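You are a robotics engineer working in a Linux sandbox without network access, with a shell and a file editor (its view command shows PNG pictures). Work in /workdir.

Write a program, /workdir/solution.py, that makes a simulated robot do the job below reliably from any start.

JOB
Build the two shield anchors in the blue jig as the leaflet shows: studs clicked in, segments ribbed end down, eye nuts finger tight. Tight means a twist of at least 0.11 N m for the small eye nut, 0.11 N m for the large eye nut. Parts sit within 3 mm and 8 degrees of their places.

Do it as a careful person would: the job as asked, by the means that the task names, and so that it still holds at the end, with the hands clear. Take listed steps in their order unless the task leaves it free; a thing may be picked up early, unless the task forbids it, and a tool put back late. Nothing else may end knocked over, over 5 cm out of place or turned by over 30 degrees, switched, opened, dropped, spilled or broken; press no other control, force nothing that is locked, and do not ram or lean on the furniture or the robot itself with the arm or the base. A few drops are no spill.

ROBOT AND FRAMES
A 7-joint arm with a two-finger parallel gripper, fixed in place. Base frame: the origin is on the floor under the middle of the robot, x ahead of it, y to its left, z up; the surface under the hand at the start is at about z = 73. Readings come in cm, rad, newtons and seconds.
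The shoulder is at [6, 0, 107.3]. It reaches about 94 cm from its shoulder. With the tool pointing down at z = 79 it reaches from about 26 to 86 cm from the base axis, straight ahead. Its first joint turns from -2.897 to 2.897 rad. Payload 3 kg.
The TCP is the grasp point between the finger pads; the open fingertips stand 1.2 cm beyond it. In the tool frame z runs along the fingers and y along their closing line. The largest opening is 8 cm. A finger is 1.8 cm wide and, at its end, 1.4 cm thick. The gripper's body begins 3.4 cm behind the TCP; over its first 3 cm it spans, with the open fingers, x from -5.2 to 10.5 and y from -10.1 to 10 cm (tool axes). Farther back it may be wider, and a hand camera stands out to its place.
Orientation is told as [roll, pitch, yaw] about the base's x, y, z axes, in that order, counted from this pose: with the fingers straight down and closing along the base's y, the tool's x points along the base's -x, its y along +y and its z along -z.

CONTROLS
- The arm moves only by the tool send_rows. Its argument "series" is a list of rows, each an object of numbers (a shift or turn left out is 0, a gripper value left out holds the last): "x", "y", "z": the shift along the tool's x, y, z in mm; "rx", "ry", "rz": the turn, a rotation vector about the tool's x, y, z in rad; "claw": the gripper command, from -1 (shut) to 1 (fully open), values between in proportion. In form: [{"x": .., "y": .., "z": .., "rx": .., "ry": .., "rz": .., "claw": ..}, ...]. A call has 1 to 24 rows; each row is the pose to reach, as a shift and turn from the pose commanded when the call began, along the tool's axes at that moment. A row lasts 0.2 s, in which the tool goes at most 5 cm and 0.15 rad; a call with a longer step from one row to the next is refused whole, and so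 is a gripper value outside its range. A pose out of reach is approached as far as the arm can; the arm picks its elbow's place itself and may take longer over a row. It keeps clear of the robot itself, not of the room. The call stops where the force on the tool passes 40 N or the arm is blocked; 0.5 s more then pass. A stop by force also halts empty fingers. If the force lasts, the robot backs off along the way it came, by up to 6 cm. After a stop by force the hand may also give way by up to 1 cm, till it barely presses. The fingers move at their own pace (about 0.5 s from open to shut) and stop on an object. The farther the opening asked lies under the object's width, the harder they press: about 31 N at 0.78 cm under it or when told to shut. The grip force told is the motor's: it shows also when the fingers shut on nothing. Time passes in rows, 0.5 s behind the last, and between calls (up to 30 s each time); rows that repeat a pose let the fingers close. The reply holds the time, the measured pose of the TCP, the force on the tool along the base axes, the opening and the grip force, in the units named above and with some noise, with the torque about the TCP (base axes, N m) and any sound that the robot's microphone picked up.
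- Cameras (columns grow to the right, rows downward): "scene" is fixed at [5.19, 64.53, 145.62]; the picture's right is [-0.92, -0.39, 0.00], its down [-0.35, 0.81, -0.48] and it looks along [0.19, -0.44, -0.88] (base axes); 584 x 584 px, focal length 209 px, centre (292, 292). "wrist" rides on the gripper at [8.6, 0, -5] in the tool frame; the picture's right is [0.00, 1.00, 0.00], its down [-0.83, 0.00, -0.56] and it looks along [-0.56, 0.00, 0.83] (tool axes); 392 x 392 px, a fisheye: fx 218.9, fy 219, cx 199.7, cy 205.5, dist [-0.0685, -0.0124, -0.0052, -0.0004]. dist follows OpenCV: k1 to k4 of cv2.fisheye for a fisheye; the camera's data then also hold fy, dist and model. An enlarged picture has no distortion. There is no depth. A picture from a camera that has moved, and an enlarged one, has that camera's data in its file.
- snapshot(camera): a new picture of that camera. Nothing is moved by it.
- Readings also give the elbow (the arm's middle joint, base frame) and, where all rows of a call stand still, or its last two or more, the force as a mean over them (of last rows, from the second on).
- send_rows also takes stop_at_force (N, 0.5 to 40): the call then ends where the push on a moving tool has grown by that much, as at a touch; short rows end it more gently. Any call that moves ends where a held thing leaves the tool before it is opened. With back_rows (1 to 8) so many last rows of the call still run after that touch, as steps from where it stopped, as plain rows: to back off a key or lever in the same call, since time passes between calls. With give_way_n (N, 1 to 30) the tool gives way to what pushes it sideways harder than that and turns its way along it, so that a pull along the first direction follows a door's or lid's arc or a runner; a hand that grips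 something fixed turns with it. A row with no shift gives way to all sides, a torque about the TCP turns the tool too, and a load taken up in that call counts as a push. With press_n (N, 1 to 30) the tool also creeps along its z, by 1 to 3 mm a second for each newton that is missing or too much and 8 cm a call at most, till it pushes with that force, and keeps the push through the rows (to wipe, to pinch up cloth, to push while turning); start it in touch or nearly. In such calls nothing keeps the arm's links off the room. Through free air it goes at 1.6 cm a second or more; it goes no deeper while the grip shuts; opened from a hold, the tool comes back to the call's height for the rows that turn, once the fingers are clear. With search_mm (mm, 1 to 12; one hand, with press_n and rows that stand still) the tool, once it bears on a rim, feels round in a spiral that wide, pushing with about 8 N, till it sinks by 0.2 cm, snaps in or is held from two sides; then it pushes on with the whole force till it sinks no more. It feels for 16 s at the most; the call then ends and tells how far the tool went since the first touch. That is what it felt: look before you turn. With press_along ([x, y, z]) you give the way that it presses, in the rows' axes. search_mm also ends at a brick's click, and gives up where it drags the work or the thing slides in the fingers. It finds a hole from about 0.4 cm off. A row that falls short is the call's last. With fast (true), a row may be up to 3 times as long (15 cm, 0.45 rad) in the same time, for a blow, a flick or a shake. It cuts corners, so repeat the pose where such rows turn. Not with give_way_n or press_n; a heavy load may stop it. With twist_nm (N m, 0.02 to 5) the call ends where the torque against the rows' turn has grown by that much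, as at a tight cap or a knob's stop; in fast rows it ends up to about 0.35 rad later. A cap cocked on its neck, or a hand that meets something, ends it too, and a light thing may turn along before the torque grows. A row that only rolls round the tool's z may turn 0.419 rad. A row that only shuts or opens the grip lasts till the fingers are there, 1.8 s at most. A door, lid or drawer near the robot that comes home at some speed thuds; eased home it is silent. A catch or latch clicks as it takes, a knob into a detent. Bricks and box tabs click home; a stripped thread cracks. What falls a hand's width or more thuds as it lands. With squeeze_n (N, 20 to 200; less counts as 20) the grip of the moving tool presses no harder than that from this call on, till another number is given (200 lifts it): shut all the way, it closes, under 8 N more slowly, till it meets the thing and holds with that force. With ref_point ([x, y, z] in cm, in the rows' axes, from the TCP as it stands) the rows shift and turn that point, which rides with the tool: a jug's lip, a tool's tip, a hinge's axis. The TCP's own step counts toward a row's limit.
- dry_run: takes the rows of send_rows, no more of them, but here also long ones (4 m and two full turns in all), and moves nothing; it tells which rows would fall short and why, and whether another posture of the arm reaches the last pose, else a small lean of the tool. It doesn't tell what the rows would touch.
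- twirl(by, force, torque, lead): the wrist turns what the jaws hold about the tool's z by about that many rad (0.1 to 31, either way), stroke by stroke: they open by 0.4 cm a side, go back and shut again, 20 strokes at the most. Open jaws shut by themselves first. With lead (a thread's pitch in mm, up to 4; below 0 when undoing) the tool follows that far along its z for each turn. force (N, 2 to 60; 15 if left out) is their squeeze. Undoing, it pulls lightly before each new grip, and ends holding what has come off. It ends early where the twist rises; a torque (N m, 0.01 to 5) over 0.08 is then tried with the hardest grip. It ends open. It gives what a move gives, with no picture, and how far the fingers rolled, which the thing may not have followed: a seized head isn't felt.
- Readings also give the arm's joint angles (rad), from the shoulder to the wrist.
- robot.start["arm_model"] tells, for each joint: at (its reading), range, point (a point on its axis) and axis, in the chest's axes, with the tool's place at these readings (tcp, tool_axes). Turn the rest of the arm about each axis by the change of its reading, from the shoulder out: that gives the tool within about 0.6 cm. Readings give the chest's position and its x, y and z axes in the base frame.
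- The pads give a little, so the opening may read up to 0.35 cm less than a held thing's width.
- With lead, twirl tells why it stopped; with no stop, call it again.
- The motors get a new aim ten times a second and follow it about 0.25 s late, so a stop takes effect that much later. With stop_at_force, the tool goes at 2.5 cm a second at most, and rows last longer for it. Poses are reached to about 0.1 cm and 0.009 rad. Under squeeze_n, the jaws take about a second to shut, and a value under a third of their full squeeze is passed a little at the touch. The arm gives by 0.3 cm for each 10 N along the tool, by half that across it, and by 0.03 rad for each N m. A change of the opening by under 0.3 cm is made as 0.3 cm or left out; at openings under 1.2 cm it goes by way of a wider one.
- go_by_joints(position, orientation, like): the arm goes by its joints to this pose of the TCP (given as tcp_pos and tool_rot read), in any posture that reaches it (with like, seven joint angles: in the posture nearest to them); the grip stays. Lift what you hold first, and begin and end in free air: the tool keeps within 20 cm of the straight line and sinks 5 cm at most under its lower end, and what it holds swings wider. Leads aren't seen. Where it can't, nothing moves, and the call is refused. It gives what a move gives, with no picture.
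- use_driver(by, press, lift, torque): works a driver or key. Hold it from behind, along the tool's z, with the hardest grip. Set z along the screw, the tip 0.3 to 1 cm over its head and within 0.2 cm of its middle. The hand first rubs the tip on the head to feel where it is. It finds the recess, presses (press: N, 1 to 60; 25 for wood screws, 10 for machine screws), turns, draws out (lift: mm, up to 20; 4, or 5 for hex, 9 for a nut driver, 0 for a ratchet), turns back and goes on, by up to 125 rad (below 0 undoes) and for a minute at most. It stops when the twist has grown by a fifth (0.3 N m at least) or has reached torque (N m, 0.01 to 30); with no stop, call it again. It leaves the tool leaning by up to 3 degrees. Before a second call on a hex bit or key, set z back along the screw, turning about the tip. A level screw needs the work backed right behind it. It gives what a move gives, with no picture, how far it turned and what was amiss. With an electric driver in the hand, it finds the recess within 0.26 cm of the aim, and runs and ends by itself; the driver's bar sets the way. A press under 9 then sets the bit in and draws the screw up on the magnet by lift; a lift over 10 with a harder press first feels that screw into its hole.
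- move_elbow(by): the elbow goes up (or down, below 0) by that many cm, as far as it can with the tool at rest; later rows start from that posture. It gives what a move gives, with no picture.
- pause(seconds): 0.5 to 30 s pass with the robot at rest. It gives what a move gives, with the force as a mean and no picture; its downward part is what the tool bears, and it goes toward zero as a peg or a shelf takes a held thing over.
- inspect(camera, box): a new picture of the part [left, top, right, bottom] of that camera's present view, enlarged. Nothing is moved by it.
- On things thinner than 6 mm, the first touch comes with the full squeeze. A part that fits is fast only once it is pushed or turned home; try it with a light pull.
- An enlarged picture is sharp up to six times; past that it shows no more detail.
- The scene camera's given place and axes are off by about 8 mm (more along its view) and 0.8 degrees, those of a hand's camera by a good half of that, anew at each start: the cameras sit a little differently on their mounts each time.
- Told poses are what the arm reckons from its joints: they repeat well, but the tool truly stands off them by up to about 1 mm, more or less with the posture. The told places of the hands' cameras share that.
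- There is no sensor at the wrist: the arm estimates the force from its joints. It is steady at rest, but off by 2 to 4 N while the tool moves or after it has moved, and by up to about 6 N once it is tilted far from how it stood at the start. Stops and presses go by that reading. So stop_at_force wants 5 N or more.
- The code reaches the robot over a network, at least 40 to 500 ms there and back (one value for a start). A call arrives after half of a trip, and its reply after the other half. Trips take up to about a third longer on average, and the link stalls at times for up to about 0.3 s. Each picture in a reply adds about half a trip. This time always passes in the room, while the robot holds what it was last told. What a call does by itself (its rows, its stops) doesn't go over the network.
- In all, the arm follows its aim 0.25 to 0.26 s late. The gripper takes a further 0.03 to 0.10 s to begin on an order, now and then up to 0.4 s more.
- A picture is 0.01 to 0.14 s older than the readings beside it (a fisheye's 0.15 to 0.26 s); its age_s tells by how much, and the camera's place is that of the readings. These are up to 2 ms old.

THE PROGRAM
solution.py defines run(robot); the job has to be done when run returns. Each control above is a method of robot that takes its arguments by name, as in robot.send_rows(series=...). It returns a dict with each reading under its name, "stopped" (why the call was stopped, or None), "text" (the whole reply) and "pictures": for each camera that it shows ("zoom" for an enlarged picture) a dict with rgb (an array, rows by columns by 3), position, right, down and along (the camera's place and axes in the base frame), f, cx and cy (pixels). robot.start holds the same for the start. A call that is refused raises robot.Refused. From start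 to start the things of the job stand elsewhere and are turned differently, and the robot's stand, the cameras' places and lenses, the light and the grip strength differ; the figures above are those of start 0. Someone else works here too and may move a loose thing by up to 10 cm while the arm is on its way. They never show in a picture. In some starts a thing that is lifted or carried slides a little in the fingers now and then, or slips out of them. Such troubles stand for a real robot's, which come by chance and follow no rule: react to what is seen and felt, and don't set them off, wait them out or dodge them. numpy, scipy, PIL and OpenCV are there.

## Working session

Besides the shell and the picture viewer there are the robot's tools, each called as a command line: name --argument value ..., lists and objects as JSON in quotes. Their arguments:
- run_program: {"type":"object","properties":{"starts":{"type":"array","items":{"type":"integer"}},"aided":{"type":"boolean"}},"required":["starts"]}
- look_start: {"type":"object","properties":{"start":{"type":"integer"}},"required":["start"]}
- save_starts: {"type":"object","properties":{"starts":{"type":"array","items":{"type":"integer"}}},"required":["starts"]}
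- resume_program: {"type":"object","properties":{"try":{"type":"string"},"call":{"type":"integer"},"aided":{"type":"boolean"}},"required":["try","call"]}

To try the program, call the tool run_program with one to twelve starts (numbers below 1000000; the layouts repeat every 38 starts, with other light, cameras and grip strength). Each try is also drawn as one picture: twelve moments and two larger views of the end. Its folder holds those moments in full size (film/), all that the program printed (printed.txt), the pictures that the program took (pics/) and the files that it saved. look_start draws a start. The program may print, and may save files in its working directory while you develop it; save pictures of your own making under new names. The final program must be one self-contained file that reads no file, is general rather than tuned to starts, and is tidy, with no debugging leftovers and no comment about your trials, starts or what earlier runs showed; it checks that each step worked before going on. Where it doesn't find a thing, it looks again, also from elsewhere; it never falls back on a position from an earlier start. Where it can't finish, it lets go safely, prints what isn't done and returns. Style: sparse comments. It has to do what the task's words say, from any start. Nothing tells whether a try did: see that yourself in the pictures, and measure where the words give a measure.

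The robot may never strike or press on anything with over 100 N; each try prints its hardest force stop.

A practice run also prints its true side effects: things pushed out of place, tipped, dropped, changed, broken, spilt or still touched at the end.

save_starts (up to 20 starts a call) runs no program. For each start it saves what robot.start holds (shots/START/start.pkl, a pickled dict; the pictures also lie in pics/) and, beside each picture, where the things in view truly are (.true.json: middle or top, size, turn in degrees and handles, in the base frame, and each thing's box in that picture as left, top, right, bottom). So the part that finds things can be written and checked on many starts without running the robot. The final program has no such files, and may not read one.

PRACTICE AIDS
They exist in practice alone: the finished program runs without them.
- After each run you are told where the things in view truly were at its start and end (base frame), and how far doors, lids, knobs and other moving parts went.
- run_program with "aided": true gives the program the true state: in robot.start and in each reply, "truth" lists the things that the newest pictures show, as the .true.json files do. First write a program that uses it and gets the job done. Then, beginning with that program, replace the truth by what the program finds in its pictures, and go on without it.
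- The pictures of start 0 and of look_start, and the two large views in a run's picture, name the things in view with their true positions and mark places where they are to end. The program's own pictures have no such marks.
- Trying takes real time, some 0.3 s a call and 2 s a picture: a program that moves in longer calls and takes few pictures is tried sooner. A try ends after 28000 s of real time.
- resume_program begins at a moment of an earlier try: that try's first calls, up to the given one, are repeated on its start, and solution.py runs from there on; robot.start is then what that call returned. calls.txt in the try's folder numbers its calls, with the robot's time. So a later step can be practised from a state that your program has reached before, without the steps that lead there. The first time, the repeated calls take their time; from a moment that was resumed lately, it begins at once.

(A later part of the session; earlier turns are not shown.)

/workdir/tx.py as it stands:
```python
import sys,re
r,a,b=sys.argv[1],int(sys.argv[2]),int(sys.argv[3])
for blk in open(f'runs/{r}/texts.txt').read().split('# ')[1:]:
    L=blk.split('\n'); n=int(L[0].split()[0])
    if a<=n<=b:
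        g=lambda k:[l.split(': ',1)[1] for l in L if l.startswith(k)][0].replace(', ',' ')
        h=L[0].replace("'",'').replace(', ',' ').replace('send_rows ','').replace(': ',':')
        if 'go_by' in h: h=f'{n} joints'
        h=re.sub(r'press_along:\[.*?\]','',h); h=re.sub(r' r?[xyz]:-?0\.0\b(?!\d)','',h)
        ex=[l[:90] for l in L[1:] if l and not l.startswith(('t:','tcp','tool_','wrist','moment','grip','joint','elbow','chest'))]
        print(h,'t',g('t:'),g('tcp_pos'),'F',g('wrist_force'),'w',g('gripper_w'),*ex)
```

```bash
cd /workdir && cat src/j_job.py
```

```text
# ---------------------------------------------------------------- handling parts

class Handler:
    """Picks loose parts up, carries them and lets them go."""

    def __init__(self, bench):
        self.bench, self.arm = bench, bench.arm
        self.failed, self.parked = [], []

    def doubt(self, part, why):
        """Strikes the part off the known ones, so that it is looked for anew."""
        self.bench.loose.remove(part)
        self.bench.refuted.append(part)
        return Lost(f"the {part.shape.name} {why}", part.middle)

    def review(self, part, pictures):
        """Looks at a loose part once more and notes its pose."""
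        bench = self.bench
        pictures.append(self.arm.look(part.middle, part.shape.reach + 0.7))
        others, spread = bench.around(part.middle, part), rest_spread(part)
        seen = search([part], pictures[-1:], grid((0.6, 0.6, 0), 0.12), spread, others)
        if seen.score < SEEN:
            seen = best_of([seen, settle(part, pictures, others)])
        if seen.score < STILL_THERE:
            raise self.doubt(part, "has moved")
        if len(pictures) < 3 and lookalikes(seen):
            rival = search(lookalikes(seen), pictures[-1:], grid((0.36, 0.36, 0), 0.12), spread, others)
            seen = rival if rival.score > seen.score + 0.05 else seen
        both = fit(seen, pictures, spread, others)
        bench.loose.remove(part)
        bench.loose.append(levelled(both if both.score > seen.score - 0.12 else seen, bench.fixed))
        return bench.loose[-1]

    def seize(self, plan):
        """False if the part proves to lie otherwise than the plan took it to."""
        arm, bench, part = self.arm, self.bench, plan.part
        grasp, goal, pictures = part.pose.inv() @ plan.station.pose, plan.station.pose, []
        self.failed.append(plan.grasp)
        bench.travel(plan.station.hover, plan.station.q)
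        arm.grip(8)
        for stage in range(3):
            if stage == 1:
                arm.move(goal.shifted(max(4, part.points[:, 2].max() + 2.2 - goal.p[2]) * EZ), 10)
            elif stage == 2:
                arm.grip(plan.opening)
                if arm.move(goal.shifted(2 * EZ), stop_at_force=10):
                    arm.trim()
                    arm.move(goal.shifted(-0.25 * plan.low * EZ), 1, stop_at_force=7)
            part = self.review(part, pictures)
            goal = part.pose @ grasp
            goal.p[2] = max(goal.p[2], plan.floor)
            if not near(goal, plan.station.pose, 0.6, 0.2):
                return False
        if arm.tool.p[2] > goal.p[2] + 0.4:
            return False
        if not near(goal, arm.tool, 0.2, 0.07) and not plan.low:
            arm.trim()
            arm.move(goal, 1, stop_at_force=7)
        arm.grip(0, squeeze_n=plan.squeeze)
        if abs(arm.opening - plan.grasp.width + 0.05) > 0.4:
            arm.grip(plan.opening)
            raise self.doubt(part, "wasn't gripped")
        bench.loose.remove(part)
        bench.held = centred(Body(part.shape, arm.tool.inv() @ part.pose), plan.grasp.pose.p)
        return True

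    def pick(self, plan):
        if self.seize(plan):
            self.arm.move(self.arm.aim.shifted(3 * EZ), 4)
            self.bench.rise()
            self.check_held()
        return bool(self.bench.held)

    def check_held(self):
        """Measures how the held part sits in the fingers."""
        arm, bench = self.arm, self.bench
        bench.check_hold()
        shape = bench.held.shape
        picture = arm.look(arm.tool(bench.held.middle), shape.reach + 0.6)
        tool = picture.fingers.pose
        guess = Body(shape, tool @ bench.held.pose)
        others = bench.around(guess.middle)
        steady = fit(guess, [picture], (0.05, 0.05, 0.03, 0.012, 0.015, 0.02), others, 0.2, tool.R)
        swung = [guess.turned(a * DEG * tool.R[:, 1], tool(0.5 * EZ)) for a in range(-32, 33, 4)]
        rolled = lookalikes(guess) if shape.kind == "eye nut" else []
        spread = (0.3, 0.05, 0.3, 0.1, 0.1, 0.1) if rolled else (0.3, 0.05, 0.3, 0.02, 0.1, 0.03)
        slid = search(swung + rolled, [picture], grid((1.2, 0, 1.2), 0.12) @ tool.R.T, spread, others, tool.R)
        better = slid.score > steady.score + 0.04 + 0.08 * min(norm(slid.middle - guess.middle), 1)
        mistaken = shape.kind == "segment" and any(overlap(slid, other) for other in bench.built)
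        seen = slid if better and not mistaken else steady
        if seen.score > STILL_THERE:
            bench.held = Body(shape, tool.inv() @ seen.pose, seen.score)

    def carry(self, targets):
        """Carries the held part to above one of the target poses, and returns that one."""
        bench = self.bench
        for _ in range(3):
            station = bench.planner.put(bench.held, targets)
            if station:
                bench.travel(station.hover, station.q)
                self.check_held()
                if near(self.tool_for(targets[station.index]), station.pose, 1.0, 0.15):
                    return targets[station.index]
        raise Lost(f"the {bench.held.shape.name} has turned in the fingers", self.arm.tool.p)

    def tool_for(self, target, height=0.0):
        return target.shifted(height * EZ) @ self.bench.held.pose.inv()

    def slant(self):
        return (self.arm.tool @ self.bench.held.pose).z * (1, 1, 0)

    def height_over(self, target):
        self.bench.check_hold()
        return self.arm.tool(self.bench.held.pose.p)[2] - target.p[2]

    def bring(self, target, height):
        """Brings the held part down through free air to exactly that height over the target."""
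        self.arm.move(self.tool_for(target, height + 1.4), 8)
        self.check_held()
        for above in (0.6, 0):
            self.arm.trim()
            self.arm.move(self.tool_for(target, height + above), 1.5)

    def lower(self, target, height=-0.3, speed=1.0):
        """Lowers the held part until it bears on something, and tells its height over the target."""
        self.bench.check_hold()
        self.arm.trim()
        self.arm.move(self.tool_for(target, height), speed, stop_at_force=7)
        return self.height_over(target)

    def press(self, target, force, **options):
        arm = self.arm
        arm.rows([arm.aim] * 5, press_n=force, press_along=(-arm.aim.R[2]).tolist(), **options)
        return self.height_over(target)

    def let_go(self):
        """Opens the fingers, draws them clear, and returns the part as it was left."""
        arm, bench = self.arm, self.bench
        part, bench.held = Body(bench.held.shape, arm.tool @ bench.held.pose), None
        arm.grip(arm.opening + (0.7 if part.shape.kind == "segment" else 1.6))
        arm.move(arm.aim @ BACK_OFF, 6)
        bench.rise(max(bench.frame.local(part.points)[:, 2].max() + 3 - SAFE_HEIGHT, 0))
        return part

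    def parkings(self, shape):
        """Sets of free places for a part; one that lies doesn't point away from the robot."""
        spots = list(self.bench.planner.free_spots(3, self.parked[:-1]))
        return [[pose.shifted(spot) for spot in spots for pose in poses
                 if pose.z @ heading(self.arm.kin.bearing(spot)) < 0.4] for poses in lay_downs(shape)]

    def park(self):
        """Puts the held part down at a free place, at a slant if it can't be held level there."""
        bench = self.bench
        shape = bench.held.shape
        slanted = [resting(shape, tool_axes(yaw * DEG, lean * DEG) @ bench.held.pose.R).shifted(spot)
                   for spot in bench.planner.free_spots(3) for yaw in range(0, 360, 30) for lean in (0, -15, 15)]
        for targets in (self.parkings(shape)[0], slanted):
            if bench.planner.put(bench.held, targets):
                return self.set_down(targets)
        raise Stuck(f"there is no place for the {shape.name}")

    def set_down(self, targets):
        target = self.carry(targets)
        self.parked.append(target.p)
        self.bring(target, 0.8)
        self.lay(target)

    def drag(self, shift):
        arm = self.arm
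        arm.move(arm.aim.shifted(0.5 * EZ), 2)
        arm.move(arm.aim.shifted(shift), stop_at_force=10)
        self.lay(arm.tool.shifted(-0.5 * EZ) @ self.bench.held.pose)

    def shove(self, plan):
        arm, bench, start = self.arm, self.bench, plan.station.pose
        bench.travel(plan.station.hover, plan.station.q)
        arm.grip(8)
        part = self.review(plan.part, [])
        if not near(part.pose, plan.part.pose, 0.5, 0.2):
            return
        arm.grip(plan.opening)
        if arm.move(start.shifted(3 * EZ), 10):
            arm.move(start.shifted(-0.8 * plan.on_top * EZ), 1, stop_at_force=7)
        if arm.tool.p[2] < start.p[2] + 0.4:
            arm.move(arm.aim.shifted(-0.15 * plan.on_top * EZ), 1)
            arm.move(arm.aim.shifted(plan.way), 2, stop_at_force=12)
            arm.move(arm.aim.shifted(0.6 * EZ - 0.4 * unit(plan.way) * (not plan.on_top)), 2)
        bench.loose.remove(part)
        raise Lost(f"the {part.shape.name} had to be shoved", part.middle + plan.way)

    def lay(self, target):
        self.lower(target)
        self.bench.loose.append(Body(self.let_go().shape, target))


# ---------------------------------------------------------------- building the anchors

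class Builder(Handler):
    TRIES = 16
    SNUG, TIGHT = 0.3, 0.45
    WRIST_END = 1.2

    def __init__(self, bench):
        super().__init__(bench)
        self.scout = Scout(bench)
        self.tight = []

    def build(self):
        self.scout.find_jig()
        self.scout.find_furniture()
        self.scout.complete()
        for kind in PARTS[0]:
            self.make_room()
            for parts in PARTS:
                for _ in range(3 if kind == "segment" else 1):
                    self.mount(parts[kind])
                if kind == "eye nut":
                    self.tighten(self.bench.built[-1])

    def top_of(self, size, kind):
        shape = PARTS[size][kind]
        return seats(self.bench.frame, shape)[0].p[2] + shape.height

    def free_seats(self, shape):
        taken = [body.middle for body in self.bench.built if body.shape is shape]
        return [seat for seat in seats(self.bench.frame, shape)
                if all(norm(seat(shape.middle) - middle) > 1 for middle in taken)]

    def targets(self, shape):
        """The poses at which the hand leaves a part."""
        free = self.free_seats(shape)
        z = {"band": self.top_of(shape.size, "segment") - 1.6,
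             "eye nut": self.top_of(shape.size, "stud") - 0.7}.get(shape.kind, free[0].p[2])
        return [Pose((*seat.p[:2], z), seat.R) for seat in free]

    def make_room(self):
        """Moves aside the parts that the anchors would come to hem in."""
        bench = self.bench
        anchors = [Body(parts[kind], seats(bench.frame, parts[kind])[0])
                   for parts in PARTS for kind in ("stud", "washer")]
        nuts = [Body(PARTS[0]["eye nut"], seat) for seat in seats(bench.frame, PARTS[0]["eye nut"])[:12:2]]

        def hemmed(part):
            later = anchors + nuts * (part.shape is PARTS[1]["eye nut"])
            plan = bench.planner_with([*later, part]).plan(part)
            return not plan or plan.cost > 4

        for _ in range(self.TRIES):
            close = [part for part in bench.loose if norm(part.middle - bench.frame.p) < 20]
            try:
                if not self.shift([part for part in close if part.shape.kind != "stud" and hemmed(part)]):
                    return
            except Lost as loss:
                self.recover(loss)

    def shift(self, parts):
        """Tries to move one of the parts, or else one that is in its way, to a handier place."""
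        return any(way(part) for way in (self.lift_away, self.clear_around, self.drag_away) for part in parts)

    def lift_away(self, part):
        planner = self.bench.planner
        for targets in self.parkings(part.shape) if planner.plan(part) else []:
            plan = planner.plan(part, targets, CARRY, self.failed)
            if plan:
                if self.pick(plan):
                    self.set_down(targets)
                    self.failed.pop()
                return True
        return False

    def clear_around(self, part):
        bench = self.bench
        others = [other for other in bench.loose if 0 < norm(other.middle - part.middle) < 14]
        others.sort(key=lambda other: norm(other.middle - part.middle) - 2 * other.middle[2])
        return bench.planner_with([*bench.built, part]).plan(part) and any(map(self.lift_away, others))

    def drag_away(self, part):
        bench = self.bench
        plan = bench.planner.plan(part, None, DRAG, self.failed)
        others = [other for other in bench.loose + bench.built if other is not part]
        for shift in bench.planner_with(others).drags(plan) if plan else []:
            moved = Body(part.shape, part.pose.shifted(shift))
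            if bench.planner_with([*others, moved]).plan(moved):
                if self.seize(plan):
                    self.drag(shift)
                return True
        return False

    def shove_away(self, part):
        """Shoves the part to where it can be gripped, or else toward the open."""
        bench = self.bench
        others = [other for other in bench.loose + bench.built if other is not part]
        bare, first = bench.planner_with(others), None
        ways = itertools.product([far * heading(k * np.pi / 8) for k in range(16) for far in (2, 4, 7)], (False, True))
        for shift, on_top in sorted(ways, key=lambda way: 1.5 * way[1] - bare.merit(part.middle + way[0])):
            moved = Body(part.shape, part.pose.shifted(shift))
            if plan := bench.planner.shove(part, shift, bare, on_top):
                first = first or plan
                if bench.planner_with([*others, moved]).plan(moved):
                    return self.shove(plan)
        if not first:
            raise self.doubt(part, "can't be gripped where it lies")
        self.shove(first)

    def mount(self, shape):
        bench = self.bench
        self.failed, self.parked = [], []
        for attempt in range(self.TRIES):
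            if bench.missing()[shape] and self.lodged(shape):
                return
            if not any(part.shape is shape for part in bench.loose):
                self.scout.complete()
            parts = [part for part in bench.loose if part.shape is shape]
            if not parts:
                raise Stuck(f"a {shape.name} wasn't found")
            plans = [bench.planner.plan(part, self.targets(shape), FIT, self.failed) for part in parts]
            plan = min(filter(None, plans), key=lambda plan: (plan.part.pose.z[2] > 0.7, plan.cost), default=None)
            try:
                if not plan and not self.shift(parts):
                    if bench.cramped:
                        self.shove_away(parts[attempt % len(parts)])
                    bench.cramped = True
                if plan and self.pick(plan):
                    self.offer(shape)
                    part, bench.cramped = self.let_go(), False
                    if self.confirm(part):
                        return
                    raise Lost(f"the {shape.name} isn't in its place", part.middle)
            except Lost as loss:
                self.recover(loss)
        raise Stuck(f"the {shape.name} couldn't be fitted")

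    def recover(self, loss):
        arm, bench = self.arm, self.bench
        message, place = loss.args
        print(message)
        if bench.held and not arm.empty:
            try:
                self.park()
                place = bench.loose.pop().middle
            except Lost as error:
                if not arm.empty:
                    raise Stuck(message) from error
                place = arm.tool.p
        bench.held = None
        bench.rise()
        arm.grip(8)
        self.scout.search_near(place)

    def offer(self, shape):
        """Inserts the held part. Where it catches, the aim goes to the side that was held up, or else round about."""
        nudge = np.zeros(3)
        for attempt in range(6):
            target = self.carry(self.targets(shape))
            if self.insert(shape, target.shifted(nudge)):
                return
            if norm(self.slant()) > 0.07:
                nudge = 0.7 * nudge - 0.08 * unit(self.slant())
            else:
                nudge = 0.1 * heading(2.4 * attempt)
        raise Lost(f"the {shape.name} didn't go on", target.p)

    def insert(self, shape, target):
        arm = self.arm
        cup, tip = self.bench.frame.p[2] + CUP_TOP - target.p[2], self.top_of(shape.size, "stud") - target.p[2]
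        if shape.kind == "stud":
            self.bring(target, cup + 0.3)
            arm.sounds.clear()
            if self.lower(target) < 0.7 or self.press(target, 10) < 1.1:
                for force in (18, 24, 30, 30):
                    if not arm.heard("snap"):
                        self.press(target, force)
            return arm.heard("snap")
        if shape.kind == "segment":
            self.bring(target.shifted(0.7 * target.R[:, 0]), cup + 1.2)
            arm.move(self.tool_for(target, cup + 0.4), 3)
            if self.lower(target) > cup - 0.3:
                self.press(target, 8, search_mm=3)
            return self.height_over(target) < cup - 0.3
        if shape.kind == "band":
            self.bring(target, tip + 0.2)
            self.lower(target, 1.9, 2)
            if self.lower(target, 0, 0.6) > 1:
                self.press(target, 8, search_mm=6)
            if not self.sunk(target, 1.3):
                return False
            if self.lower(target, -0.6) > 0:
                self.press(target, 15)
            return self.height_over(target) < -0.3 or self.sunk(target, 0.6)
        mouth = tip - (0.9 if shape.kind == "ferrule" else 0)
        self.bring(target, mouth + 0.25)
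        self.lower(target, mouth - (0.9 if shape.kind == "eye nut" else 0.55), 0.6)
        if not self.sunk(target, mouth - 0.3):
            return False
        if shape.kind != "eye nut" and self.lower(target) > 0.25:
            self.press(target, 15)
        return True

    def sunk(self, target, height):
        self.check_held()
        return self.height_over(target) < height and norm(self.slant()) < 0.12

    def observe(self, part, margin, sides):
        """Pictures of a part's place in the jig, which the hand keeps clear of; of a segment's outer side."""
        facing = np.arctan2(*-part.pose.R[1::-1, 0]) if part.shape.kind == "segment" else None
        self.arm.grip(8)
        self.bench.built.append(part)
        pictures = self.bench.look_at(part.middle, part.shape.reach + margin, 22, sides, 7, facing)
        self.bench.built.pop()
        return pictures

    def lodged(self, shape):
        """Looks for a lost part on its anchor. True if it is in its place; if it hangs there, it is noted as loose."""
        bench = self.bench
        for seat in self.free_seats(shape)[:3 if shape.kind == "segment" else 1]:
            home = Body(shape, seat)
            pictures, others = self.observe(home, 4, (-30, 30)), bench.around(home.middle)
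            tilts = {"stud": (3, 6), "segment": (4, 9)}.get(shape.kind, (12, 26))
            guesses = [home.turned(tilt * DEG * heading(k * np.pi / 4)) for tilt in tilts for k in range(8)]
            guesses += [home.turned(a * DEG * EZ) for a in range(0, 180 if shape.kind == "eye nut" else 1, 10)]
            guesses += lookalikes(home)
            seen = search(guesses, pictures, grid((0.75, 0.75, 3), 0.15) + 2.85 * EZ, (0.3, 0.3, 0.3, 0.1, 0.1, 0.2), others)
            if seen.score > SEEN and looks_right(seen, pictures, others, self.scout.warmth):
                if shape.kind != "stud" and seen.pose.z[2] > 0.99 and self.confirm(seen):
                    return True
                bench.loose.append(seen)
                break
        return False

    def gauge(self, stud):
        """Measures a fitted stud from all sides, and corrects the jig's place by it."""
        arm, bench, sights = self.arm, self.bench, []
        above = Pose((*stud.pose.p[:2], bench.frame.p[2] + SAFE_HEIGHT + 1.5), tool_axes(arm.kin.bearing(stud.pose.p)))
        for yaw in (-90, 0, 90, 180):
            if bench.go([above.turned(rot(yaw * DEG * EZ))]):
                arm.grip(8)
                sights.append(search([stud], [arm.look(stud.middle + 4 * EZ, 2.8)], grid((0.5, 0.5, 0), 0.05),
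                                     (0.3, 0.3, 0.01, 0.002, 0.002, 0.1), bench.fixed[:1]))
        if not sights or np.median([sight.score for sight in sights]) < STILL_THERE:
            return False
        offset = np.mean([sight.pose.p - stud.pose.p for sight in sights], 0)
        bench.built.append(Body(stud.shape, stud.pose.shifted(offset)))
        bench.frame = bench.fixed[0].pose = bench.frame.shifted(offset / len(bench.built))
        return True

    def confirm(self, part):
        """Checks by eye that the part sits in its place."""
        bench, shape = self.bench, part.shape
        places = self.targets(shape) if shape.kind == "eye nut" else self.free_seats(shape)
        home = Body(shape, min(places, key=lambda place: norm(rotvec(place.R @ part.pose.R.T))))
        if shape.kind == "stud":
            return self.gauge(home)
        turns = np.arange(0, 180, 8) if shape.kind == "eye nut" else [0]
        seen = search([home.turned(a * DEG * EZ) for a in turns], self.observe(home, 2, [0]), grid((0.2, 0.2, 1.5), 0.1),
                      (0.06, 0.06, 0.3, 0.04, 0.04, 0.1), bench.around(home.middle))
        placed = seen.score > STILL_THERE and norm(seen.middle - home.middle) < 0.55
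        if placed:
            bench.built.append(seen)
        return placed

    def roll(self, angle, feed=0.0, step=0.4, **options):
        count = int(abs(angle) / step) + 1
        parts = np.arange(1, count + 1) / count
        return self.arm.rows([self.arm.aim @ Pose(part * feed * EZ, rot(part * angle * EZ)) for part in parts], **options)

    def see_nut(self, nut):
        picture = self.arm.look(nut.middle, nut.shape.reach + 0.5)
        guesses = [nut.turned(a * DEG * EZ) for a in range(0, 180, 6)]
        seen = search(guesses, [picture], grid((0.1, 0.1, 0.8), 0.1), (0.04, 0.04, 0.3, 0.01, 0.01, 0.2))
        if seen.score < STILL_THERE:
            raise Stuck(f"the {nut.shape.name} isn't on its stud")
        yaw = np.arctan2(seen.pose.R[1, 0], seen.pose.R[0, 0])
        return Body(nut.shape, Pose((*nut.pose.p[:2], seen.pose.p[2]), rot(yaw * EZ)), seen.score)

    def tighten(self, nut):
        """Screws the nut down half a turn at a time, until it has withstood the twist twice running."""
        arm, bench, shape = self.arm, self.bench, nut.shape
        seat = seats(bench.frame, shape)[0]
        nut = Body(shape, Pose((*seat.p[:2], nut.pose.p[2]), seat.R))
        grasp = Pose(6.1 * shape.unit * EZ, TOOL_DOWN)
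        start = Pose(nut.pose(grasp.p), tool_axes(bench.kin.bearing(seat.p)))
        bench.go([start.shifted(5 * EZ)])
        arm.move(start.shifted(1.2 * EZ), 6, opening=8)
        arm.trim()
        arm.move(start, 4)
        stops = 0
        for _ in range(24):
            nut = self.see_nut(nut)
            lag = rotvec(arm.tool.R.T @ (nut.pose @ grasp).R)[2]
            stroke = (self.WRIST_END - arm.q[6] - lag - 1) % np.pi + 1
            self.roll(self.WRIST_END - stroke - arm.q[6])
            arm.grip(0, squeeze_n=200 if stops else 20)
            width = arm.opening
            if abs(width - 1.6 * shape.unit) > 0.4:
                stops = 0
            elif stops:
                self.roll(0.7, step=0.08, twist_nm=self.TIGHT)
                stops = 2 * (arm.stopped_by("torque") or arm.opening > width + 0.3)
            else:
                self.roll(stroke, shape.pitch * stroke / (2 * np.pi), twist_nm=self.SNUG)
                stops = int(arm.stopped_by("torque"))
            arm.grip(8)
            if stops == 2:
                break
        seated = self.see_nut(nut).pose.p[2] < seat.p[2] + 0.3
        arm.move(arm.aim.shifted(8 * EZ))
        if stops < 2 or not seated:
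            raise Stuck(f"the {shape.name} couldn't be screwed home")
        self.tight.append(shape)

    def withdraw(self):
        """Puts down whatever is still held and raises the hand."""
        arm, bench = self.arm, self.bench
        with contextlib.suppress(Lost, Stuck, arm.robot.Refused):
            if bench.held:
                self.park()
        with contextlib.suppress(Stuck, arm.robot.Refused):
            if bench.held:
                arm.move(arm.aim.shifted((TABLE_Z - arm.aim.p[2]) * EZ), stop_at_force=7)
                bench.loose.append(self.let_go())
            bench.rise()
            self.scout.put_eye(bench.frame((0, -12, 42)))

    def undone(self):
        names = [shape.name for shape in self.bench.missing().elements()] + [part.shape.name for part in self.bench.loose]
        return [f"{name} not fitted" for name in names] + [f"{parts['eye nut'].name} not tight" for parts in PARTS
                                                           if parts["eye nut"] not in self.tight]


def run(robot):
    builder = Builder(Bench(Arm(robot)))
    try:
        builder.build()
    except Exception as error:
        print(f"Stopped: {error}.")
    builder.withdraw()
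    print("Not done: " + "; ".join(builder.undone()) if builder.undone() else "Both anchors are built and tight.")
```

```bash
cd /workdir && cat src/g_plan.py src/c_kin.py src/e_arm.py
```

```text
# ---------------------------------------------------------------- planning

SAFE_HEIGHT = 16.5
PAD_MIDDLE, PAD_HALF = 0.32, 0.88
BACK_OFF = Pose(-4.5 * EZ)
DRAG, CARRY, FIT = range(3)

Grasp = collections.namedtuple("Grasp", "pose width slack use cost")
Station = collections.namedtuple("Station", "cost index pose hover q")
Pick = collections.namedtuple("Pick", "cost part station grasp opening squeeze floor low")
Shove = collections.namedtuple("Shove", "part station opening way on_top")


class Relief:
    """The heights of all things on the table, widened by each of the margins."""
    CELL = 0.15
    MARGINS = (0.15, 0.3, 0.6, 1.2, 2.4)

    def __init__(self, frame, bodies):
        self.frame = frame @ Pose((-72, -40, 0))
        self.size = np.int32(np.array([144, 100]) / self.CELL)
        heights = np.zeros(self.size.prod(), "f4")
        for body in bodies:
            np.maximum.at(heights, *self.cells(body.points))
        layers = [heights.reshape(self.size)]
        for growth in np.diff([0, *self.MARGINS]):
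            reach = round(growth / self.CELL)
            disc = norm(grid((reach, reach), 1)).reshape(2 * reach + 1, -1) < reach + 0.45
            layers.append(cv2.dilate(layers[-1], np.uint8(disc)))
        self.heights = np.reshape(layers[1:], (len(self.MARGINS), -1))

    def cells(self, points):
        local = np.float32(self.frame.local(points))
        cell = np.clip(np.int32(local[..., :2] / self.CELL), 0, self.size - 1)
        return cell[..., 0] * self.size[1] + cell[..., 1], local[..., 2]

    def depths(self, points):
        """For each margin, how far each point lies under the relief."""
        cells, z = self.cells(points)
        return self.heights[:, cells] - z


@functools.cache
def grasps(shape):
    """Tool poses in the part's frame. Slack is how far the fingers may be raised off an obstacle."""
    found = []

    def add(leans, turns, at, edge, width, slack, cost=0.0, use=FIT, frame=Pose()):
        for lean, turn in itertools.product({s * a * DEG for a in leans for s in (-1, 1)}, turns):
            R = rot(turn * DEG * EZ) @ rot(lean * EY) @ TOOL_DOWN
            pad = np.array([at[0], 0, at[1] + edge * PAD_HALF * (abs(np.cos(lean)) + abs(np.sin(lean)))])
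            found.append(Grasp(frame @ Pose(pad - PAD_MIDDLE * R[:, 2], R), width, slack, use,
                               cost + 1.5 * abs(abs(lean) - leans[0] * DEG)))

    leans, level = (0, 8, 15, 22, 30, 38, 45, 60, 75, 90), (90, 75, 105, 60, 120, 45, 135, 30, 150)
    if shape.kind == "stud":
        add(leans, [0], (0, shape.height - 1.9), 0, 2 * shape.rim, 0.5)
        add((90, 75, 60), [0], (0, shape.height - 4.0), 0, 2 * shape.rim, 0.5, 1.2)
        add(level, [0], (0, 4.5), 0, 2 * shape.rim, 0.5, 1.2, CARRY)
    elif shape.kind == "segment":
        corner, back = shape.rim * heading(SEGMENT_HALF), shape.inner * np.cos(SEGMENT_HALF)
        add(leans[:-1], (0, 180), (corner[0] + 0.2, shape.height - 1.15), 1, 2 * corner[1], 0.3)
        add([90], (0, 180), (corner[0], shape.height - 1.35), 1, 2 * corner[1], 0.75, 1.2)
        for skew in (0, -12, 12):
            add(leans, (90 + skew, 270 + skew), ((back + shape.rim) / 2, shape.height - 2), 1,
                shape.rim - back + abs(skew) / 100, 0.5, 1 + abs(skew) / 6, CARRY)
        for height, cost in ((4.8, 1), (1.7, 1.6), (shape.height - 1.5, 1.6)):
            add(level[:7], (0, 180), (corner[0], height), 0, 2 * corner[1], 0.9, cost, CARRY)
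    elif shape.kind == "eye nut":
        u = shape.unit
        add(leans[:5], (0, 180), (0, 6.1 * u - PAD_MIDDLE), 0, 1.6 * u, 0)
        for slant in (0, -12, 12, -24, 24):
            eye = Pose(3.56 * u * EZ, rot(slant * DEG * EY))
            add(level, (90, 270), (0, 0), 0, 7.3 * u, 0.6, abs(slant) / 20, CARRY if slant else FIT, eye)
        for side in (-1, 1):
            collar = Pose(0.8 * u * EZ, rot(side * 90 * DEG * EX))
            add(leans[:7], (0, 180), (0, 0.9 * u), 1, 1.6 * u, 0.4, 1, CARRY, collar)
        add((*level, 165), (90, 270), (0, u), -1, 2 * shape.rim, 0.5, 3, DRAG if shape.size else CARRY)
    else:
        lowest, slack = (-0.5, 0.7) if shape.kind == "washer" else (0.2, 0.35)
        add(leans, [0], (0, lowest), 1, 2 * shape.rim, slack)
        for aside in (-0.5, 0.5):
            add(leans[:5:2], [0], (aside, lowest), 1, 2 * shape.rim, slack + 0.15, 1.5, CARRY)
        add((180, 165, 150, 135), [0], (0, shape.height - lowest), -1, 2 * shape.rim, slack, 0, CARRY)
    return sorted(found, key=lambda grasp: grasp.cost)


def placed(poses, points):
    return np.array([pose(points) for pose in poses])


class Planner:
    PALM = np.concatenate([box.surface(1.1) for box in Hand.BODY])
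    BALL = np.array([-EZ, *[np.cos(a) * heading(k * np.pi / 4) - np.sin(a) * EZ for a in (0, 0.8) for k in range(8)]])
    FINGER_COSTS = np.array([2.0, 0.8, 0.0])
    SHOVE_AXES = [turn.R @ TOOL_DOWN @ rot(15 * DEG * tilt) for turn in spins(24) for tilt in (0 * EX, EX, -EX, EY, -EY)]

    def __init__(self, kin, frame, bodies, cramped):
        self.kin, self.frame, self.relief = kin, frame, Relief(frame, bodies)
        self.palm_prices = np.array([0.0, 0.4, 1.2, 6.0 if cramped else np.inf, np.inf])

    def palm_costs(self, poses):
        depths = self.relief.depths(placed(poses, self.PALM))[1:].max(-1)
        return self.palm_prices[np.sum(depths > np.c_[[-0.25, -0.45, -0.45, -0.45]], 0)]

    def links_clear(self, q):
        _, R, joints, axes = self.kin.forward(q)
        elbow, wrist, last = joints[:, 3], joints[:, 5], joints[:, 6]
        balls = [(wrist + part * (elbow - wrist), 6.5) for part in (0, 0.15, 0.3, 0.5)]
        balls += [(wrist + side * 7 * axes[:, 5], 5.5) for side in (-1, 1)]
        balls += [(last + along * R[:, :, 2], 5.0) for along in (-3, -7, -11.5)]
        points = np.concatenate([centre[:, None] + radius * self.BALL for centre, radius in balls], 1)
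        return self.relief.depths(points)[-1].max(-1) < -1

    def station(self, poses, load, costs=0.0, back_off=False):
        """The cheapest of the tool poses that can be reached straight down from a safe height."""
        costs = costs + self.palm_costs(poses)
        if back_off:
            costs = costs + self.palm_costs([pose @ BACK_OFF for pose in poses])
        indices = np.flatnonzero(np.isfinite(costs))
        if not len(indices):
            return None
        poses = [poses[k] for k in indices]
        q, strain = self.kin.postures(poses)
        hovers = [x.shifted(max(self.frame.p[2] + SAFE_HEIGHT - x(load)[:, 2].min(), 4) * EZ) for x in poses]
        q_hover, ok = self.kin.solve(hovers, q)
        if back_off:
            ok &= self.kin.solve([pose @ BACK_OFF for pose in poses], q)[1]
        total = np.where(ok & self.links_clear(q), costs[indices] + (strain + self.kin.strain(q_hover)) / 2, np.inf)
        k = total.argmin()
        return Station(total[k], indices[k], poses[k], hovers[k], q_hover[k]) if np.isfinite(total[k]) else None

    def take(self, part, grasp):
        """The best way to come down on the part with this grasp."""
        turns = spins(24 if part.shape.kind in ROUND else 1)
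        poses = [part.pose @ turn @ grasp.pose for turn in turns]
        poses = [pose for pose in poses if pose.z[2] < 0.1 and abs(pose.R[2, 1]) < 0.6]
        if not poses:
            return None
        openings = [grasp.width + gap for gap in (2.0, 1.2, 0.8)]
        depths = [self.relief.depths(placed(poses, Hand(opening).points))[:3].max(-1) for opening in openings]
        depths = np.concatenate(depths) + 0.1
        lifts = np.maximum(depths, 0)
        costs = np.where(lifts <= grasp.slack, 2 * lifts + np.tile(self.FINGER_COSTS, 3)[:, None], np.inf)
        choice = costs.argmin(0)
        depths = depths[choice, np.arange(len(poses))]
        poses = [pose.shifted(max(depth, 0) * EZ) for pose, depth in zip(poses, depths)]
        tilts = [2 * abs(pose.R[2, 1]) for pose in poses]
        station = self.station(poses, Hand(8).points, costs.min(0) + tilts)
        if not station:
            return None
        depth = depths[station.index]
        squeeze = 20 if part.shape.kind == "segment" and part.pose.z[2] > 0.9 else 200
        return Pick(grasp.cost + station.cost, part, station, grasp, openings[choice[station.index] // 3],
                    squeeze, station.pose.p[2] + min(depth, 0), depth > 0.5)

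    def put(self, held, seats):
        """The best way to bring a held body, given in the tool frame, to one of the seats."""
        poses = [seat @ held.pose.inv() for seat in seats]
        return self.station(poses, np.r_[held.points, Hand(8).points], back_off=True)

    def plan(self, part, seats=None, use=CARRY, failed=()):
        """The cheapest pick of the part that also serves to bring it to one of the seats."""
        best = None
        for grasp in grasps(part.shape):
            handicap = 0.3 * failed.count(grasp) ** 2
            if grasp.use < use or (best and grasp.cost + handicap >= best.cost):
                continue
            pick = self.take(part, grasp)
            if pick and (not best or pick.cost + handicap < best.cost):
                put = seats and self.put(Body(part.shape, grasp.pose.inv()), seats)
                cost = pick.cost + handicap + (put.cost if put else np.inf if seats else 0)
                if cost < (best.cost if best else np.inf):
                    best = pick._replace(cost=cost)
        return best

    def drags(self, pick):
        """Level shifts along which the gripped part and the hand stay clear, those toward the robot first."""
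        start = pick.station.pose
        load = np.r_[start.local(pick.part.points[::3]), Hand(pick.grasp.width).points]
        shifts = [length * heading(k * np.pi / 8) for k in range(16) for length in (3, 6, 9)]
        for shift in sorted(shifts, key=lambda shift: abs(self.kin.radius(start.p + shift) - 56)):
            way = [start.shifted(part * shift + 0.4 * EZ) for part in np.linspace(0.2, 1, 9)]
            q, strain = self.kin.postures(way)
            if self.relief.depths(placed(way, load))[0].max() < 0 and self.links_clear(q).all():
                if np.isfinite(strain + self.palm_costs(way)).all():
                    yield shift

    def shove(self, part, shift, bare, on_top):
        """The best way for a fingertip to shift the part, from behind or by bearing on it. Bare lacks the part."""
        along, points = unit(shift), part.points
        aside = np.cross(EZ, along)
        way = np.linspace(0, 1, 7)[:, None, None] * (shift + along)
        if np.mean(bare.relief.depths(points[::3] + 0.3 * EZ + way[1:-1])[0] > 0, 1).max() > 0.04:
            return None
        points = points[np.abs((points - part.middle) @ aside) < 1.6]
        foot, slack = np.r_[part.middle[:2], points[:, 2].min()], max(0.6 * np.ptp(points[:, 2]), 0.2)
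        behind = ((points - foot) @ along).min() - 1.7
        starts = [(-0.6, 0), (0, 0), (0.6, 0)] if on_top else [(behind, 0), (behind, -0.7), (behind, 0.7)]
        for opening, tips in ((0, [0]), (8, [-4.7, 4.7])):
            fingers, poses, costs = Hand(opening).points, [], []
            for R, tip, (k, (ahead, off)) in itertools.product(self.SHOVE_AXES, tips, enumerate(starts)):
                pose = Pose(foot + ahead * along + off * aside - R @ (0, tip, 1.2), R)
                lift = max(self.relief.depths(pose(fingers))[0].max() + 0.1, 0)
                most = lift - 0.15 if on_top else slack
                if (on_top or lift < most) and np.isfinite(self.palm_costs([pose.shifted(most * EZ)])[0]):
                    least = bare.relief.depths(pose(fingers) + way)[0].max() + 0.1
                    if least < most:
                        poses.append(pose.shifted(max(lift, least) * EZ))
                        askew = 30 * (1 + R[2, 2]) if on_top else abs(np.sin(2 * angle_between(R[:, 1], along)))
                        costs.append(0.4 * k + askew + self.palm_costs([poses[-1].shifted(*at) for at in way]).max())
            station = self.station(poses, fingers, np.array(costs)) if poses else None
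            if station and self.kin.solve([station.pose.shifted(shift + along)], [station.q])[1][0]:
                return Shove(part, station, opening, shift + along, on_top)

    def openness(self):
        """Cells on the ground, and how handy each is: level, far from tall things and edges, and in easy reach."""
        cells = floor_grid(self.frame, (CHEST_CORNER[0] - 1, BENCH_X[1]), BENCH_Y, 1.0)
        own, _, _, nearby, _ = self.relief.depths(cells)
        edt = ndimage.distance_transform_edt
        merit = np.minimum(edt(nearby < np.minimum(own, BOARD_TOP) + 0.2), 6) + 0.4 * np.minimum(edt(nearby < 5), 14)
        merit -= 0.5 * np.maximum(np.abs(self.kin.radius(cells) - 58) - 14, 0)
        x, y, _ = np.moveaxis(self.frame.local(cells), -1, 0)
        merit += 0.4 * np.minimum(np.minimum.reduce([x - BENCH_X[0], BENCH_X[1] - x, y - BENCH_Y[0]]) - 15, 0)
        return cells + own[..., None] * EZ, merit

    def merit(self, point):
        cells, merit = self.openness
        return merit.flat[norm(cells - point).argmin()]

    def free_spots(self, count, shunned=()):
        cells, merit = self.openness
        merit = merit - sum(2.0 * (norm(cells - place) < 9) for place in shunned)
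        for _ in range(count):
            spot = cells[np.unravel_index(merit.argmax(), merit.shape)]
            merit[norm(cells - spot) < 6] = -np.inf
            yield spot

    def intrusion(self, postures, load):
        """How far the hand and its load come into the widest relief on the joints' way."""
        q = np.concatenate([np.linspace(a, b, 20) for a, b in zip(postures, postures[1:])])
        poses = [Pose(p, R) for p, R in zip(*self.kin.forward(q)[:2])]
        depths = self.relief.depths(placed(poses, np.r_[self.PALM, load]))[2:].max(-1)
        allowed = np.maximum(depths[:, [0, -1]].max(1, keepdims=True) + 0.2, -1.5)
        return max((depths - allowed).max(), 0) + 3 * (not self.links_clear(q).all())

    def route(self, start, goal, load):
        """Postures from start to goal, by way of higher and nearer ones where the direct way isn't clear."""
        routes = [[start, goal]]
        ends = [self.kin.pose(q) for q in routes[0]]
        hub = self.frame((0, -8, 0))
        for rise, inward in ((5, 0.0), (5, 0.15), (10, 0.05), (10, 0.3), (18, 0.3), (18, 0.7)):
            if not self.intrusion(routes[-1], load):
                return routes[-1]
            vias = [end.shifted(rise * EZ + inward * (hub - end.p) * (1, 1, 0)) for end in ends]
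            routes.append([start, *self.kin.solve(vias, routes[0])[0], goal])
        return min(routes, key=lambda route: self.intrusion(route, load))


# ---------------------------------------------------------------- arm kinematics

TOOL_DOWN = np.diag([-1.0, 1.0, -1.0])


def tool_axes(yaw, lean=0.0):
    """Fingers down, then leant by lean to point along the heading yaw; the camera trails."""
    return rot(yaw * EZ) @ rot(-lean * EY) @ TOOL_DOWN


class Kinematics:
    STRETCHED = 0.62

    def __init__(self, start):
        model = start["arm_model"]
        chest = Pose(start["chest position"], np.array(start["chest axes"]).T)
        self.at = np.array(model["at"])
        self.points = chest(model["point"])
        self.axes = unit(np.array(model["axis"]) @ chest.R.T)
        self.tool = chest @ Pose(model["tcp"], rot(rotvec(np.array(model["tool_axes"]).T)))
        self.low, self.high = (np.array(model["range"]) + [0.1, -0.1]).T
        self.low[3] = self.STRETCHED
        self.shoulder = self.points[0]
        self.cross = np.array([np.cross(np.eye(3), a) for a in self.axes])

    def bearing(self, point):
        return np.arctan2(point[1] - self.shoulder[1], point[0] - self.shoulder[0])

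    def radius(self, point):
        return norm(point[..., :2] - self.shoulder[:2])

    def forward(self, q):
        """Tool points, tool axes, joint points and joint axes for rows of joint angles."""
        d = (q - self.at)[..., None, None]
        turns = np.eye(3) + np.sin(d) * self.cross + (1 - np.cos(d)) * (self.cross @ self.cross)
        R, p = np.tile(np.eye(3), (len(q), 1, 1)), np.tile(self.shoulder, (len(q), 1))
        points, axes = [], []
        for k, link in enumerate(np.diff([*self.points, self.tool.p], axis=0)):
            points.append(p)
            axes.append(R @ self.axes[k])
            R = R @ turns[:, k]
            p = p + R @ link
        return p, R @ self.tool.R, np.stack(points, 1), np.stack(axes, 1)

    def pose(self, q):
        p, R, _, _ = self.forward(q[None])
        return Pose(p[0], R[0])

    def solve(self, poses, seeds, relax=0.0, rounds=14):
        """Joint angles near the seeds that reach the poses, and which of them do."""
        goal_p, goal_R = np.array([x.p for x in poses]), np.array([x.R for x in poses])
        q = np.array(seeds, float)
        for k in range(rounds + 1):
            p, R, points, axes = self.forward(q)
            error = np.c_[(goal_p - p) / 30, rotvec(goal_R @ R.transpose(0, 2, 1))]
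            if k == rounds or (not relax and norm(error).max() < 1e-3):
                return q, norm(error) < 3e-3
            Jt = np.concatenate([np.cross(axes, p[:, None] - points) / 30, axes], -1)
            J = Jt.transpose(0, 2, 1)
            drift = -q * [0, 0, 1, 0, 0.1, 0, 0] * relax * (k < rounds - 6)
            rest = error[..., None] - J @ drift[..., None]
            step = drift + (Jt @ np.linalg.solve(J @ Jt + 2e-3 * np.eye(6), rest))[..., 0]
            step *= np.minimum(1, 0.6 / (np.abs(step).max(1, keepdims=True) + 1e-9))
            q = np.clip(q + step, self.low, self.high)

    def strain(self, q):
        room = np.minimum(q - self.low, self.high - q)
        return (q ** 2 @ [0, 0, 0.6, 0, 0.06, 0, 0] + 0.02 * (q[..., 6] + 0.8) ** 2
                + 4 * np.sum(np.maximum(0.3 - room, 0) ** 2, -1))

    def postures(self, poses):
        """The easiest elbow-up posture for each pose and its strain (inf if out of reach)."""
        wrists = [(0, 1.0, 0.6), (0, 1.0, -2.2), (1.7, 0.8, -2.0), (-1.7, 0.8, 0.9), (1.7, 0.8, 0.9),
                  (-1.7, 0.8, -2.0)]
        seeds = [(self.bearing(x.p), 0.5, 0, 1.8, *w) for x in poses for w in wrists]
        q, ok = self.solve([x for x in poses for _ in wrists], seeds, 0.4, 22)
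        strain = np.where(ok & (np.abs(q[:, 2]) < 0.9), self.strain(q), np.inf).reshape(len(poses), -1)
        return q.reshape(len(poses), -1, 7)[np.arange(len(poses)), strain.argmin(1)], strain.min(1)


# ---------------------------------------------------------------- the robot

class Arm:
    def __init__(self, robot):
        self.robot, self.kin = robot, Kinematics(robot.start)
        self.sounds, self.slipped = [], False
        self.read(robot.start)
        self.aim = self.tool
        self.lens = Picture(robot.start["pictures"]["wrist"])
        self.told_mount, self.looks = self.tool.inv() @ self.lens.told, 1
        self.mount = Pose()

    def read(self, reply):
        self.reply = reply
        self.tool = Pose(reply["tcp_pos"], Rotation.from_euler("xyz", reply["tool_rot"]).as_matrix() @ TOOL_DOWN)
        self.q = np.array(reply["joint angles"])
        self.opening = reply["gripper_width"]
        self.force = np.array(reply["wrist_force"])
        self.sounds += [line for line in reply["text"].splitlines() if line.startswith("heard")]
        self.slipped |= self.stopped_by("left the tool")
        return reply

    def stopped_by(self, cause):
        return cause in (self.reply["stopped"] or "")

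    @property
    def empty(self):
        return self.slipped or self.opening < 0.4

    def heard(self, sound):
        return any(sound in line for line in self.sounds)

    @property
    def camera(self):
        return self.told_mount @ self.mount

    def rows(self, poses, opening=None, **options):
        """Sends the poses as rows; false if the tool was stopped or fell short."""
        series = []
        for pose in poses:
            step = self.aim.inv() @ pose
            series.append(dict(zip(("x", "y", "z", "rx", "ry", "rz"), map(float, [*10 * step.p, *rotvec(step.R)]))))
            if opening is not None:
                series[-1]["claw"] = float(np.clip(opening / 4 - 1, -1, 1))
        reply = self.read(self.robot.send_rows(series=series, **options))
        done = not reply["stopped"] and "out of reach" not in reply["text"]
        self.aim = poses[-1] if done and "press_n" not in options else self.tool
        return done

    def move(self, goal, speed=15.0, **options):
        while True:
            turn = norm(rotvec(goal.R @ self.aim.R.T))
            count = int(max(norm(goal.p - self.aim.p) / (0.2 * speed), turn / 0.13)) + 1
            done = self.rows([self.aim.toward(goal, (k + 1) / count) for k in range(min(count, 24))], **options)
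            if count <= 24 or not done:
                return done

    def trim(self):
        """Takes the present lag behind the commanded pose as lasting, as it does on a way that goes on."""
        self.aim = self.tool

    def grip(self, opening, **options):
        if not self.rows([self.aim], opening, **options):
            self.rows([self.aim], opening, **options)
        self.slipped = False

    def swing(self, goal, q):
        with warnings.catch_warnings():
            warnings.filterwarnings("ignore", "Gimbal lock")
            angles = Rotation.from_matrix(goal.R @ TOOL_DOWN).as_euler("xyz")
        reply = self.read(self.robot.go_by_joints(position=goal.p.tolist(), orientation=angles.tolist(),
                                                  like=q.tolist()))
        self.aim = self.tool if reply["stopped"] else goal
        return not reply["stopped"]

    def viewpoint(self, target, distance, R, above=0.0):
        """The tool pose with axes R whose camera sees the target that angle above its middle."""
        return Pose(target - R @ self.camera(distance * rot(above * EX) @ EZ), R)

    def look(self, centre, radius):
        self.lens.pose = self.tool @ self.camera
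        across = turn_onto(EZ, centre - self.lens.pose.p)
        pixels = self.lens.pixels(centre + radius * heading(np.arange(8) * np.pi / 4) @ across.T)
        middle = np.clip((pixels.min(0) + pixels.max(0)) / 2, 35, self.lens.size - 35)
        half = np.clip(np.ptp(pixels, axis=0).max() / 2, 33, min(*middle, *self.lens.size - middle))
        reply = self.robot.inspect(camera="wrist", box=[*map(float, middle - half), *map(float, middle + half)])
        picture = Picture(reply["pictures"]["zoom"], self.mount)
        self.looks += 1
        self.told_mount = self.told_mount.toward(self.tool.inv() @ picture.told, 1 / self.looks)
        picture.fingers = Body(Hand(self.opening), picture.told @ self.told_mount.inv())
        return picture
```

```bash
cd /workdir && ls runs/040_start7 | head; cat runs/040_start7/printed.txt | tail -30; grep -n "stopped\|force stop" runs/040_start7/texts.txt | head -20; python tx.py 040_start7 836 850; tail -45 solution.py
```

```text
calls.txt
cands.txt
d
film
film.png
log.txt
pics
printed.txt
solution.py
survey_0198.pkl
  File "solution.py", line 2253, in _
    def _(old,self,loss): log('RECOVER',loss.args[0]); return old(self,loss)
                                                              ~~~^^^^^^^^^^^
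  File "solution.py", line 1956, in recover
    self.scout.search_near(place)
    ~~~~~~~~~~~~~~~~~~~~~~^^^^^^^
  File "solution.py", line 1539, in search_near
    self.collect(pictures, floor_grid(frame, xs, ys, 0.5), (-30, 30), 0.5, SURE)
    ~~~~~~~~~~~~^^^^^^^^^^^^^^^^^^^^^^^^^^^^^^^^^^^^^^^^^^^^^^^^^^^^^^^^^^^^^^^^
  File "solution.py", line 2195, in <lambda>
    old=getattr(cls,name); setattr(cls,name,lambda *a,**k:f(old,*a,**k))
                                                          ~^^^^^^^^^^^^
  File "solution.py", line 2219, in _
    b=self.bench; m=b.missing(); old(self,*a); a=self.arm
                                 ~~~^^^^^^^^^
  File "solution.py", line 1602, in collect
    examine(site, visit(site + 2 * EZ, 0), 0)
                  ~~~~~^^^^^^^^^^^^^^^^^^
  File "solution.py", line 1571, in visit
    visited.append((place, bench.look_at(place, 8, 28, sides)))
                           ~~~~~~~~~~~~~^^^^^^^^^^^^^^^^^^^^^
  File "solution.py", line 1449, in look_at
    if self.go([self.arm.viewpoint(centre, distance, R) for R in axes]):
       ~~~~~~~^^^^^^^^^^^^^^^^^^^^^^^^^^^^^^^^^^^^^^^^^^^^^^^^^^^^^^^^^
  File "solution.py", line 1440, in go
    self.travel(poses[k], q[k])
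    ~~~~~~~~~~~^^^^^^^^^^^^^^^^
  File "solution.py", line 1419, in travel
    raise Stuck(f"the arm was stopped on its way: {self.arm.reply['stopped']}")
<run_path>.Stuck: the arm was stopped on its way: the force on the tool passed its limit at 112 N (the readings are from after the stop); the commanded pose is now the measured one
1224:stopped in row 19: the force on the tool changed by as much as was asked; the commanded pose now lies on the row's line, as far along as the tool got
1741:stopped in row 18: the force on the tool changed by as much as was asked; the commanded pose now lies on the row's line, as far along as the tool got
1922:stopped in row 19: the force on the tool changed by as much as was asked; the commanded pose now lies on the row's line, as far along as the tool got
2476:stopped in row 17: the force on the tool changed by as much as was asked; the commanded pose now lies on the row's line, as far along as the tool got
2503:stopped in row 2: the force on the tool changed by as much as was asked; the commanded pose now lies on the row's line, as far along as the tool got
2874:stopped in row 17: the force on the tool changed by as much as was asked; the commanded pose now lies on the row's line, as far along as the tool got
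3391:stopped in row 18: the force on the tool changed by as much as was asked; the commanded pose now lies on the row's line, as far along as the tool got
3418:stopped in row 11: the force on the tool changed by as much as was asked; the commanded pose now lies on the row's line, as far along as the tool got
3978:stopped in row 5: the force on the tool changed by as much as was asked; the commanded pose now lies on the row's line, as far along as the tool got
4756:stopped in row 5: the force on the tool changed by as much as was asked; the commanded pose now lies on the row's line, as far along as the tool got
5055:stopped in row 19: the force on the tool changed by as much as was asked; the commanded pose now lies on the row's line, as far along as the tool got
5082:stopped in row 13: the force on the tool changed by as much as was asked; the commanded pose now lies on the row's line, as far along as the tool got
5435:stopped: the held thing left the tool; the commanded pose is now the measured one
5799:stopped: the force on the tool passed its limit at 97 N (the readings are from after the stop); the commanded pose is now the measured one
5827:stopped: the force on the tool passed its limit at 112 N (the readings are from after the stop); the commanded pose is now the measured one
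837 joints t 1537.0 [24.31 57.76 93.36] F [-0.5 0.1 0.8] w 8.01
839 joints t 1540.3 [19.03 51.35 93.33] F [0.4 1.0 0.6] w 8.01
841 joints t 1543.6 [11.76 52.76 93.34] F [0.8 -0.6 0.5] w 8.01
843 joints t 1547.5 [20.1 63.38 93.67] F [-2.4 -4.6 2.9] w 7.97 stops so far: 1, the hardest at 97 N stopped: the force on the tool passed its limit at 97 N (the readings are from after the s
844 {rows:2 last:{x:0.454 y:-0.101 z:-50.411}}  t 1548.8 [20.06 63.4 98.61] F [0.4 0.0 -0.7] w 8.01 stops so far: 1, the hardest at 97 N
845 joints t 1550.2 [21.45 64.63 96.26] F [-1.1 -2.7 4.1] w 7.97 stops so far: 2, the hardest at 112 N stopped: the force on the tool passed its limit at 112 N (the readings are from after the 
    try: old(self)
    except Exception:
        import traceback; log('EXC',traceback.format_exc()[-1500:]); raise
@hook(Builder,'lodged')
def _(old,self,shape):
    global search
    s0=search
    def s1(g,pics,*a,**k):
        b=s0(g,pics,*a,**k); log('  lodged',shape.name,'%.2f'%b.score,self.bench.frame.local(b.pose.p).round(2),vs(b)); dump('lodged',pics[-1],[b]); return b
    search=s1
    try: return old(self,shape)
    finally: search=s0
@hook(Builder,'gauge')
def _(old,self,stud):
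    r=old(self,stud); log('  gauge',r,self.bench.built[-1].pose.p-stud.pose.p if r else ''); return r
@hook(Handler,'shove')
def _(old,self,p): log('  SHOVE',p.part.shape.name,self.bench.frame.local(p.part.middle).round(1),(self.bench.frame.R.T@p.way).round(1),p.opening,'top'*p.on_top,'cost %.1f'%p.station.cost); return old(self,p)
_run=run
def run(robot):
    import resource
    t0=time.time(); robot=Dev(robot); DEBUG['T']=truth_bodies(robot.start.get('truth') or []); _run(robot)
    print('real',round(time.time()-t0),'cpu',round(time.process_time()),'MB',resource.getrusage(0).ru_maxrss//1024)
def run(robot):
    robot=Dev(robot); DEBUG['T']=truth_bodies(robot.start.get('truth') or [])
    a=Arm(robot); b=Bench(a); B=Builder(b)
    B.scout.find_jig(); B.scout.find_furniture(); B.scout.complete()
    def true(part): return min([t for t in truth_bodies(DEBUG['truth']) if t.shape is part.shape],key=lambda t:norm(t.middle-part.middle)).middle
    def test(part):
        others=[o for o in b.loose+b.built if o is not part]; bare=b.planner_with(others)
        S=[4*heading(k*np.pi/8) for k in range(16)]
        for shift in sorted(S,key=lambda s:3*abs(s@part.pose.z)-bare.merit(part.middle+s)):
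            plan=b.planner.shove(part,shift,bare,True)
            if plan: break
        else: return print(part.shape.name,'no plan')
        try: B.shove(plan); print('replan')
        except Lost as e:
            b.rise(); a.grip(8); a.look(part.middle,6); d=true(part)-part.middle
            print(part.shape.name,'up %.1f'%part.pose.R[2,0],'open',plan.opening,'moved %.1f of %.1f'%(d@unit(plan.way),norm(plan.way)),d.round(1),DEBUG['n']); B.scout.search_near(e.args[1])
    for part in [p for p in b.loose if p.shape.kind=='segment' and p.pose.z[2]<.5]+[p for p in b.loose if p.shape.kind in('band','ferrule','eye nut')]: test(part)
    for kind,k in(('stud',1),('washer',0),('segment',1)):
        part=[p for p in b.loose if p.shape is PARTS[0][kind]][0]; T=B.parkings(part.shape)[k]; plan=b.planner.plan(part,T)
        try:
            if plan and B.pick(plan):
                B.set_down(T); B.scout.search_near(b.loose.pop().middle); test(b.loose[-1])
        except Lost as e: B.recover(e)
```

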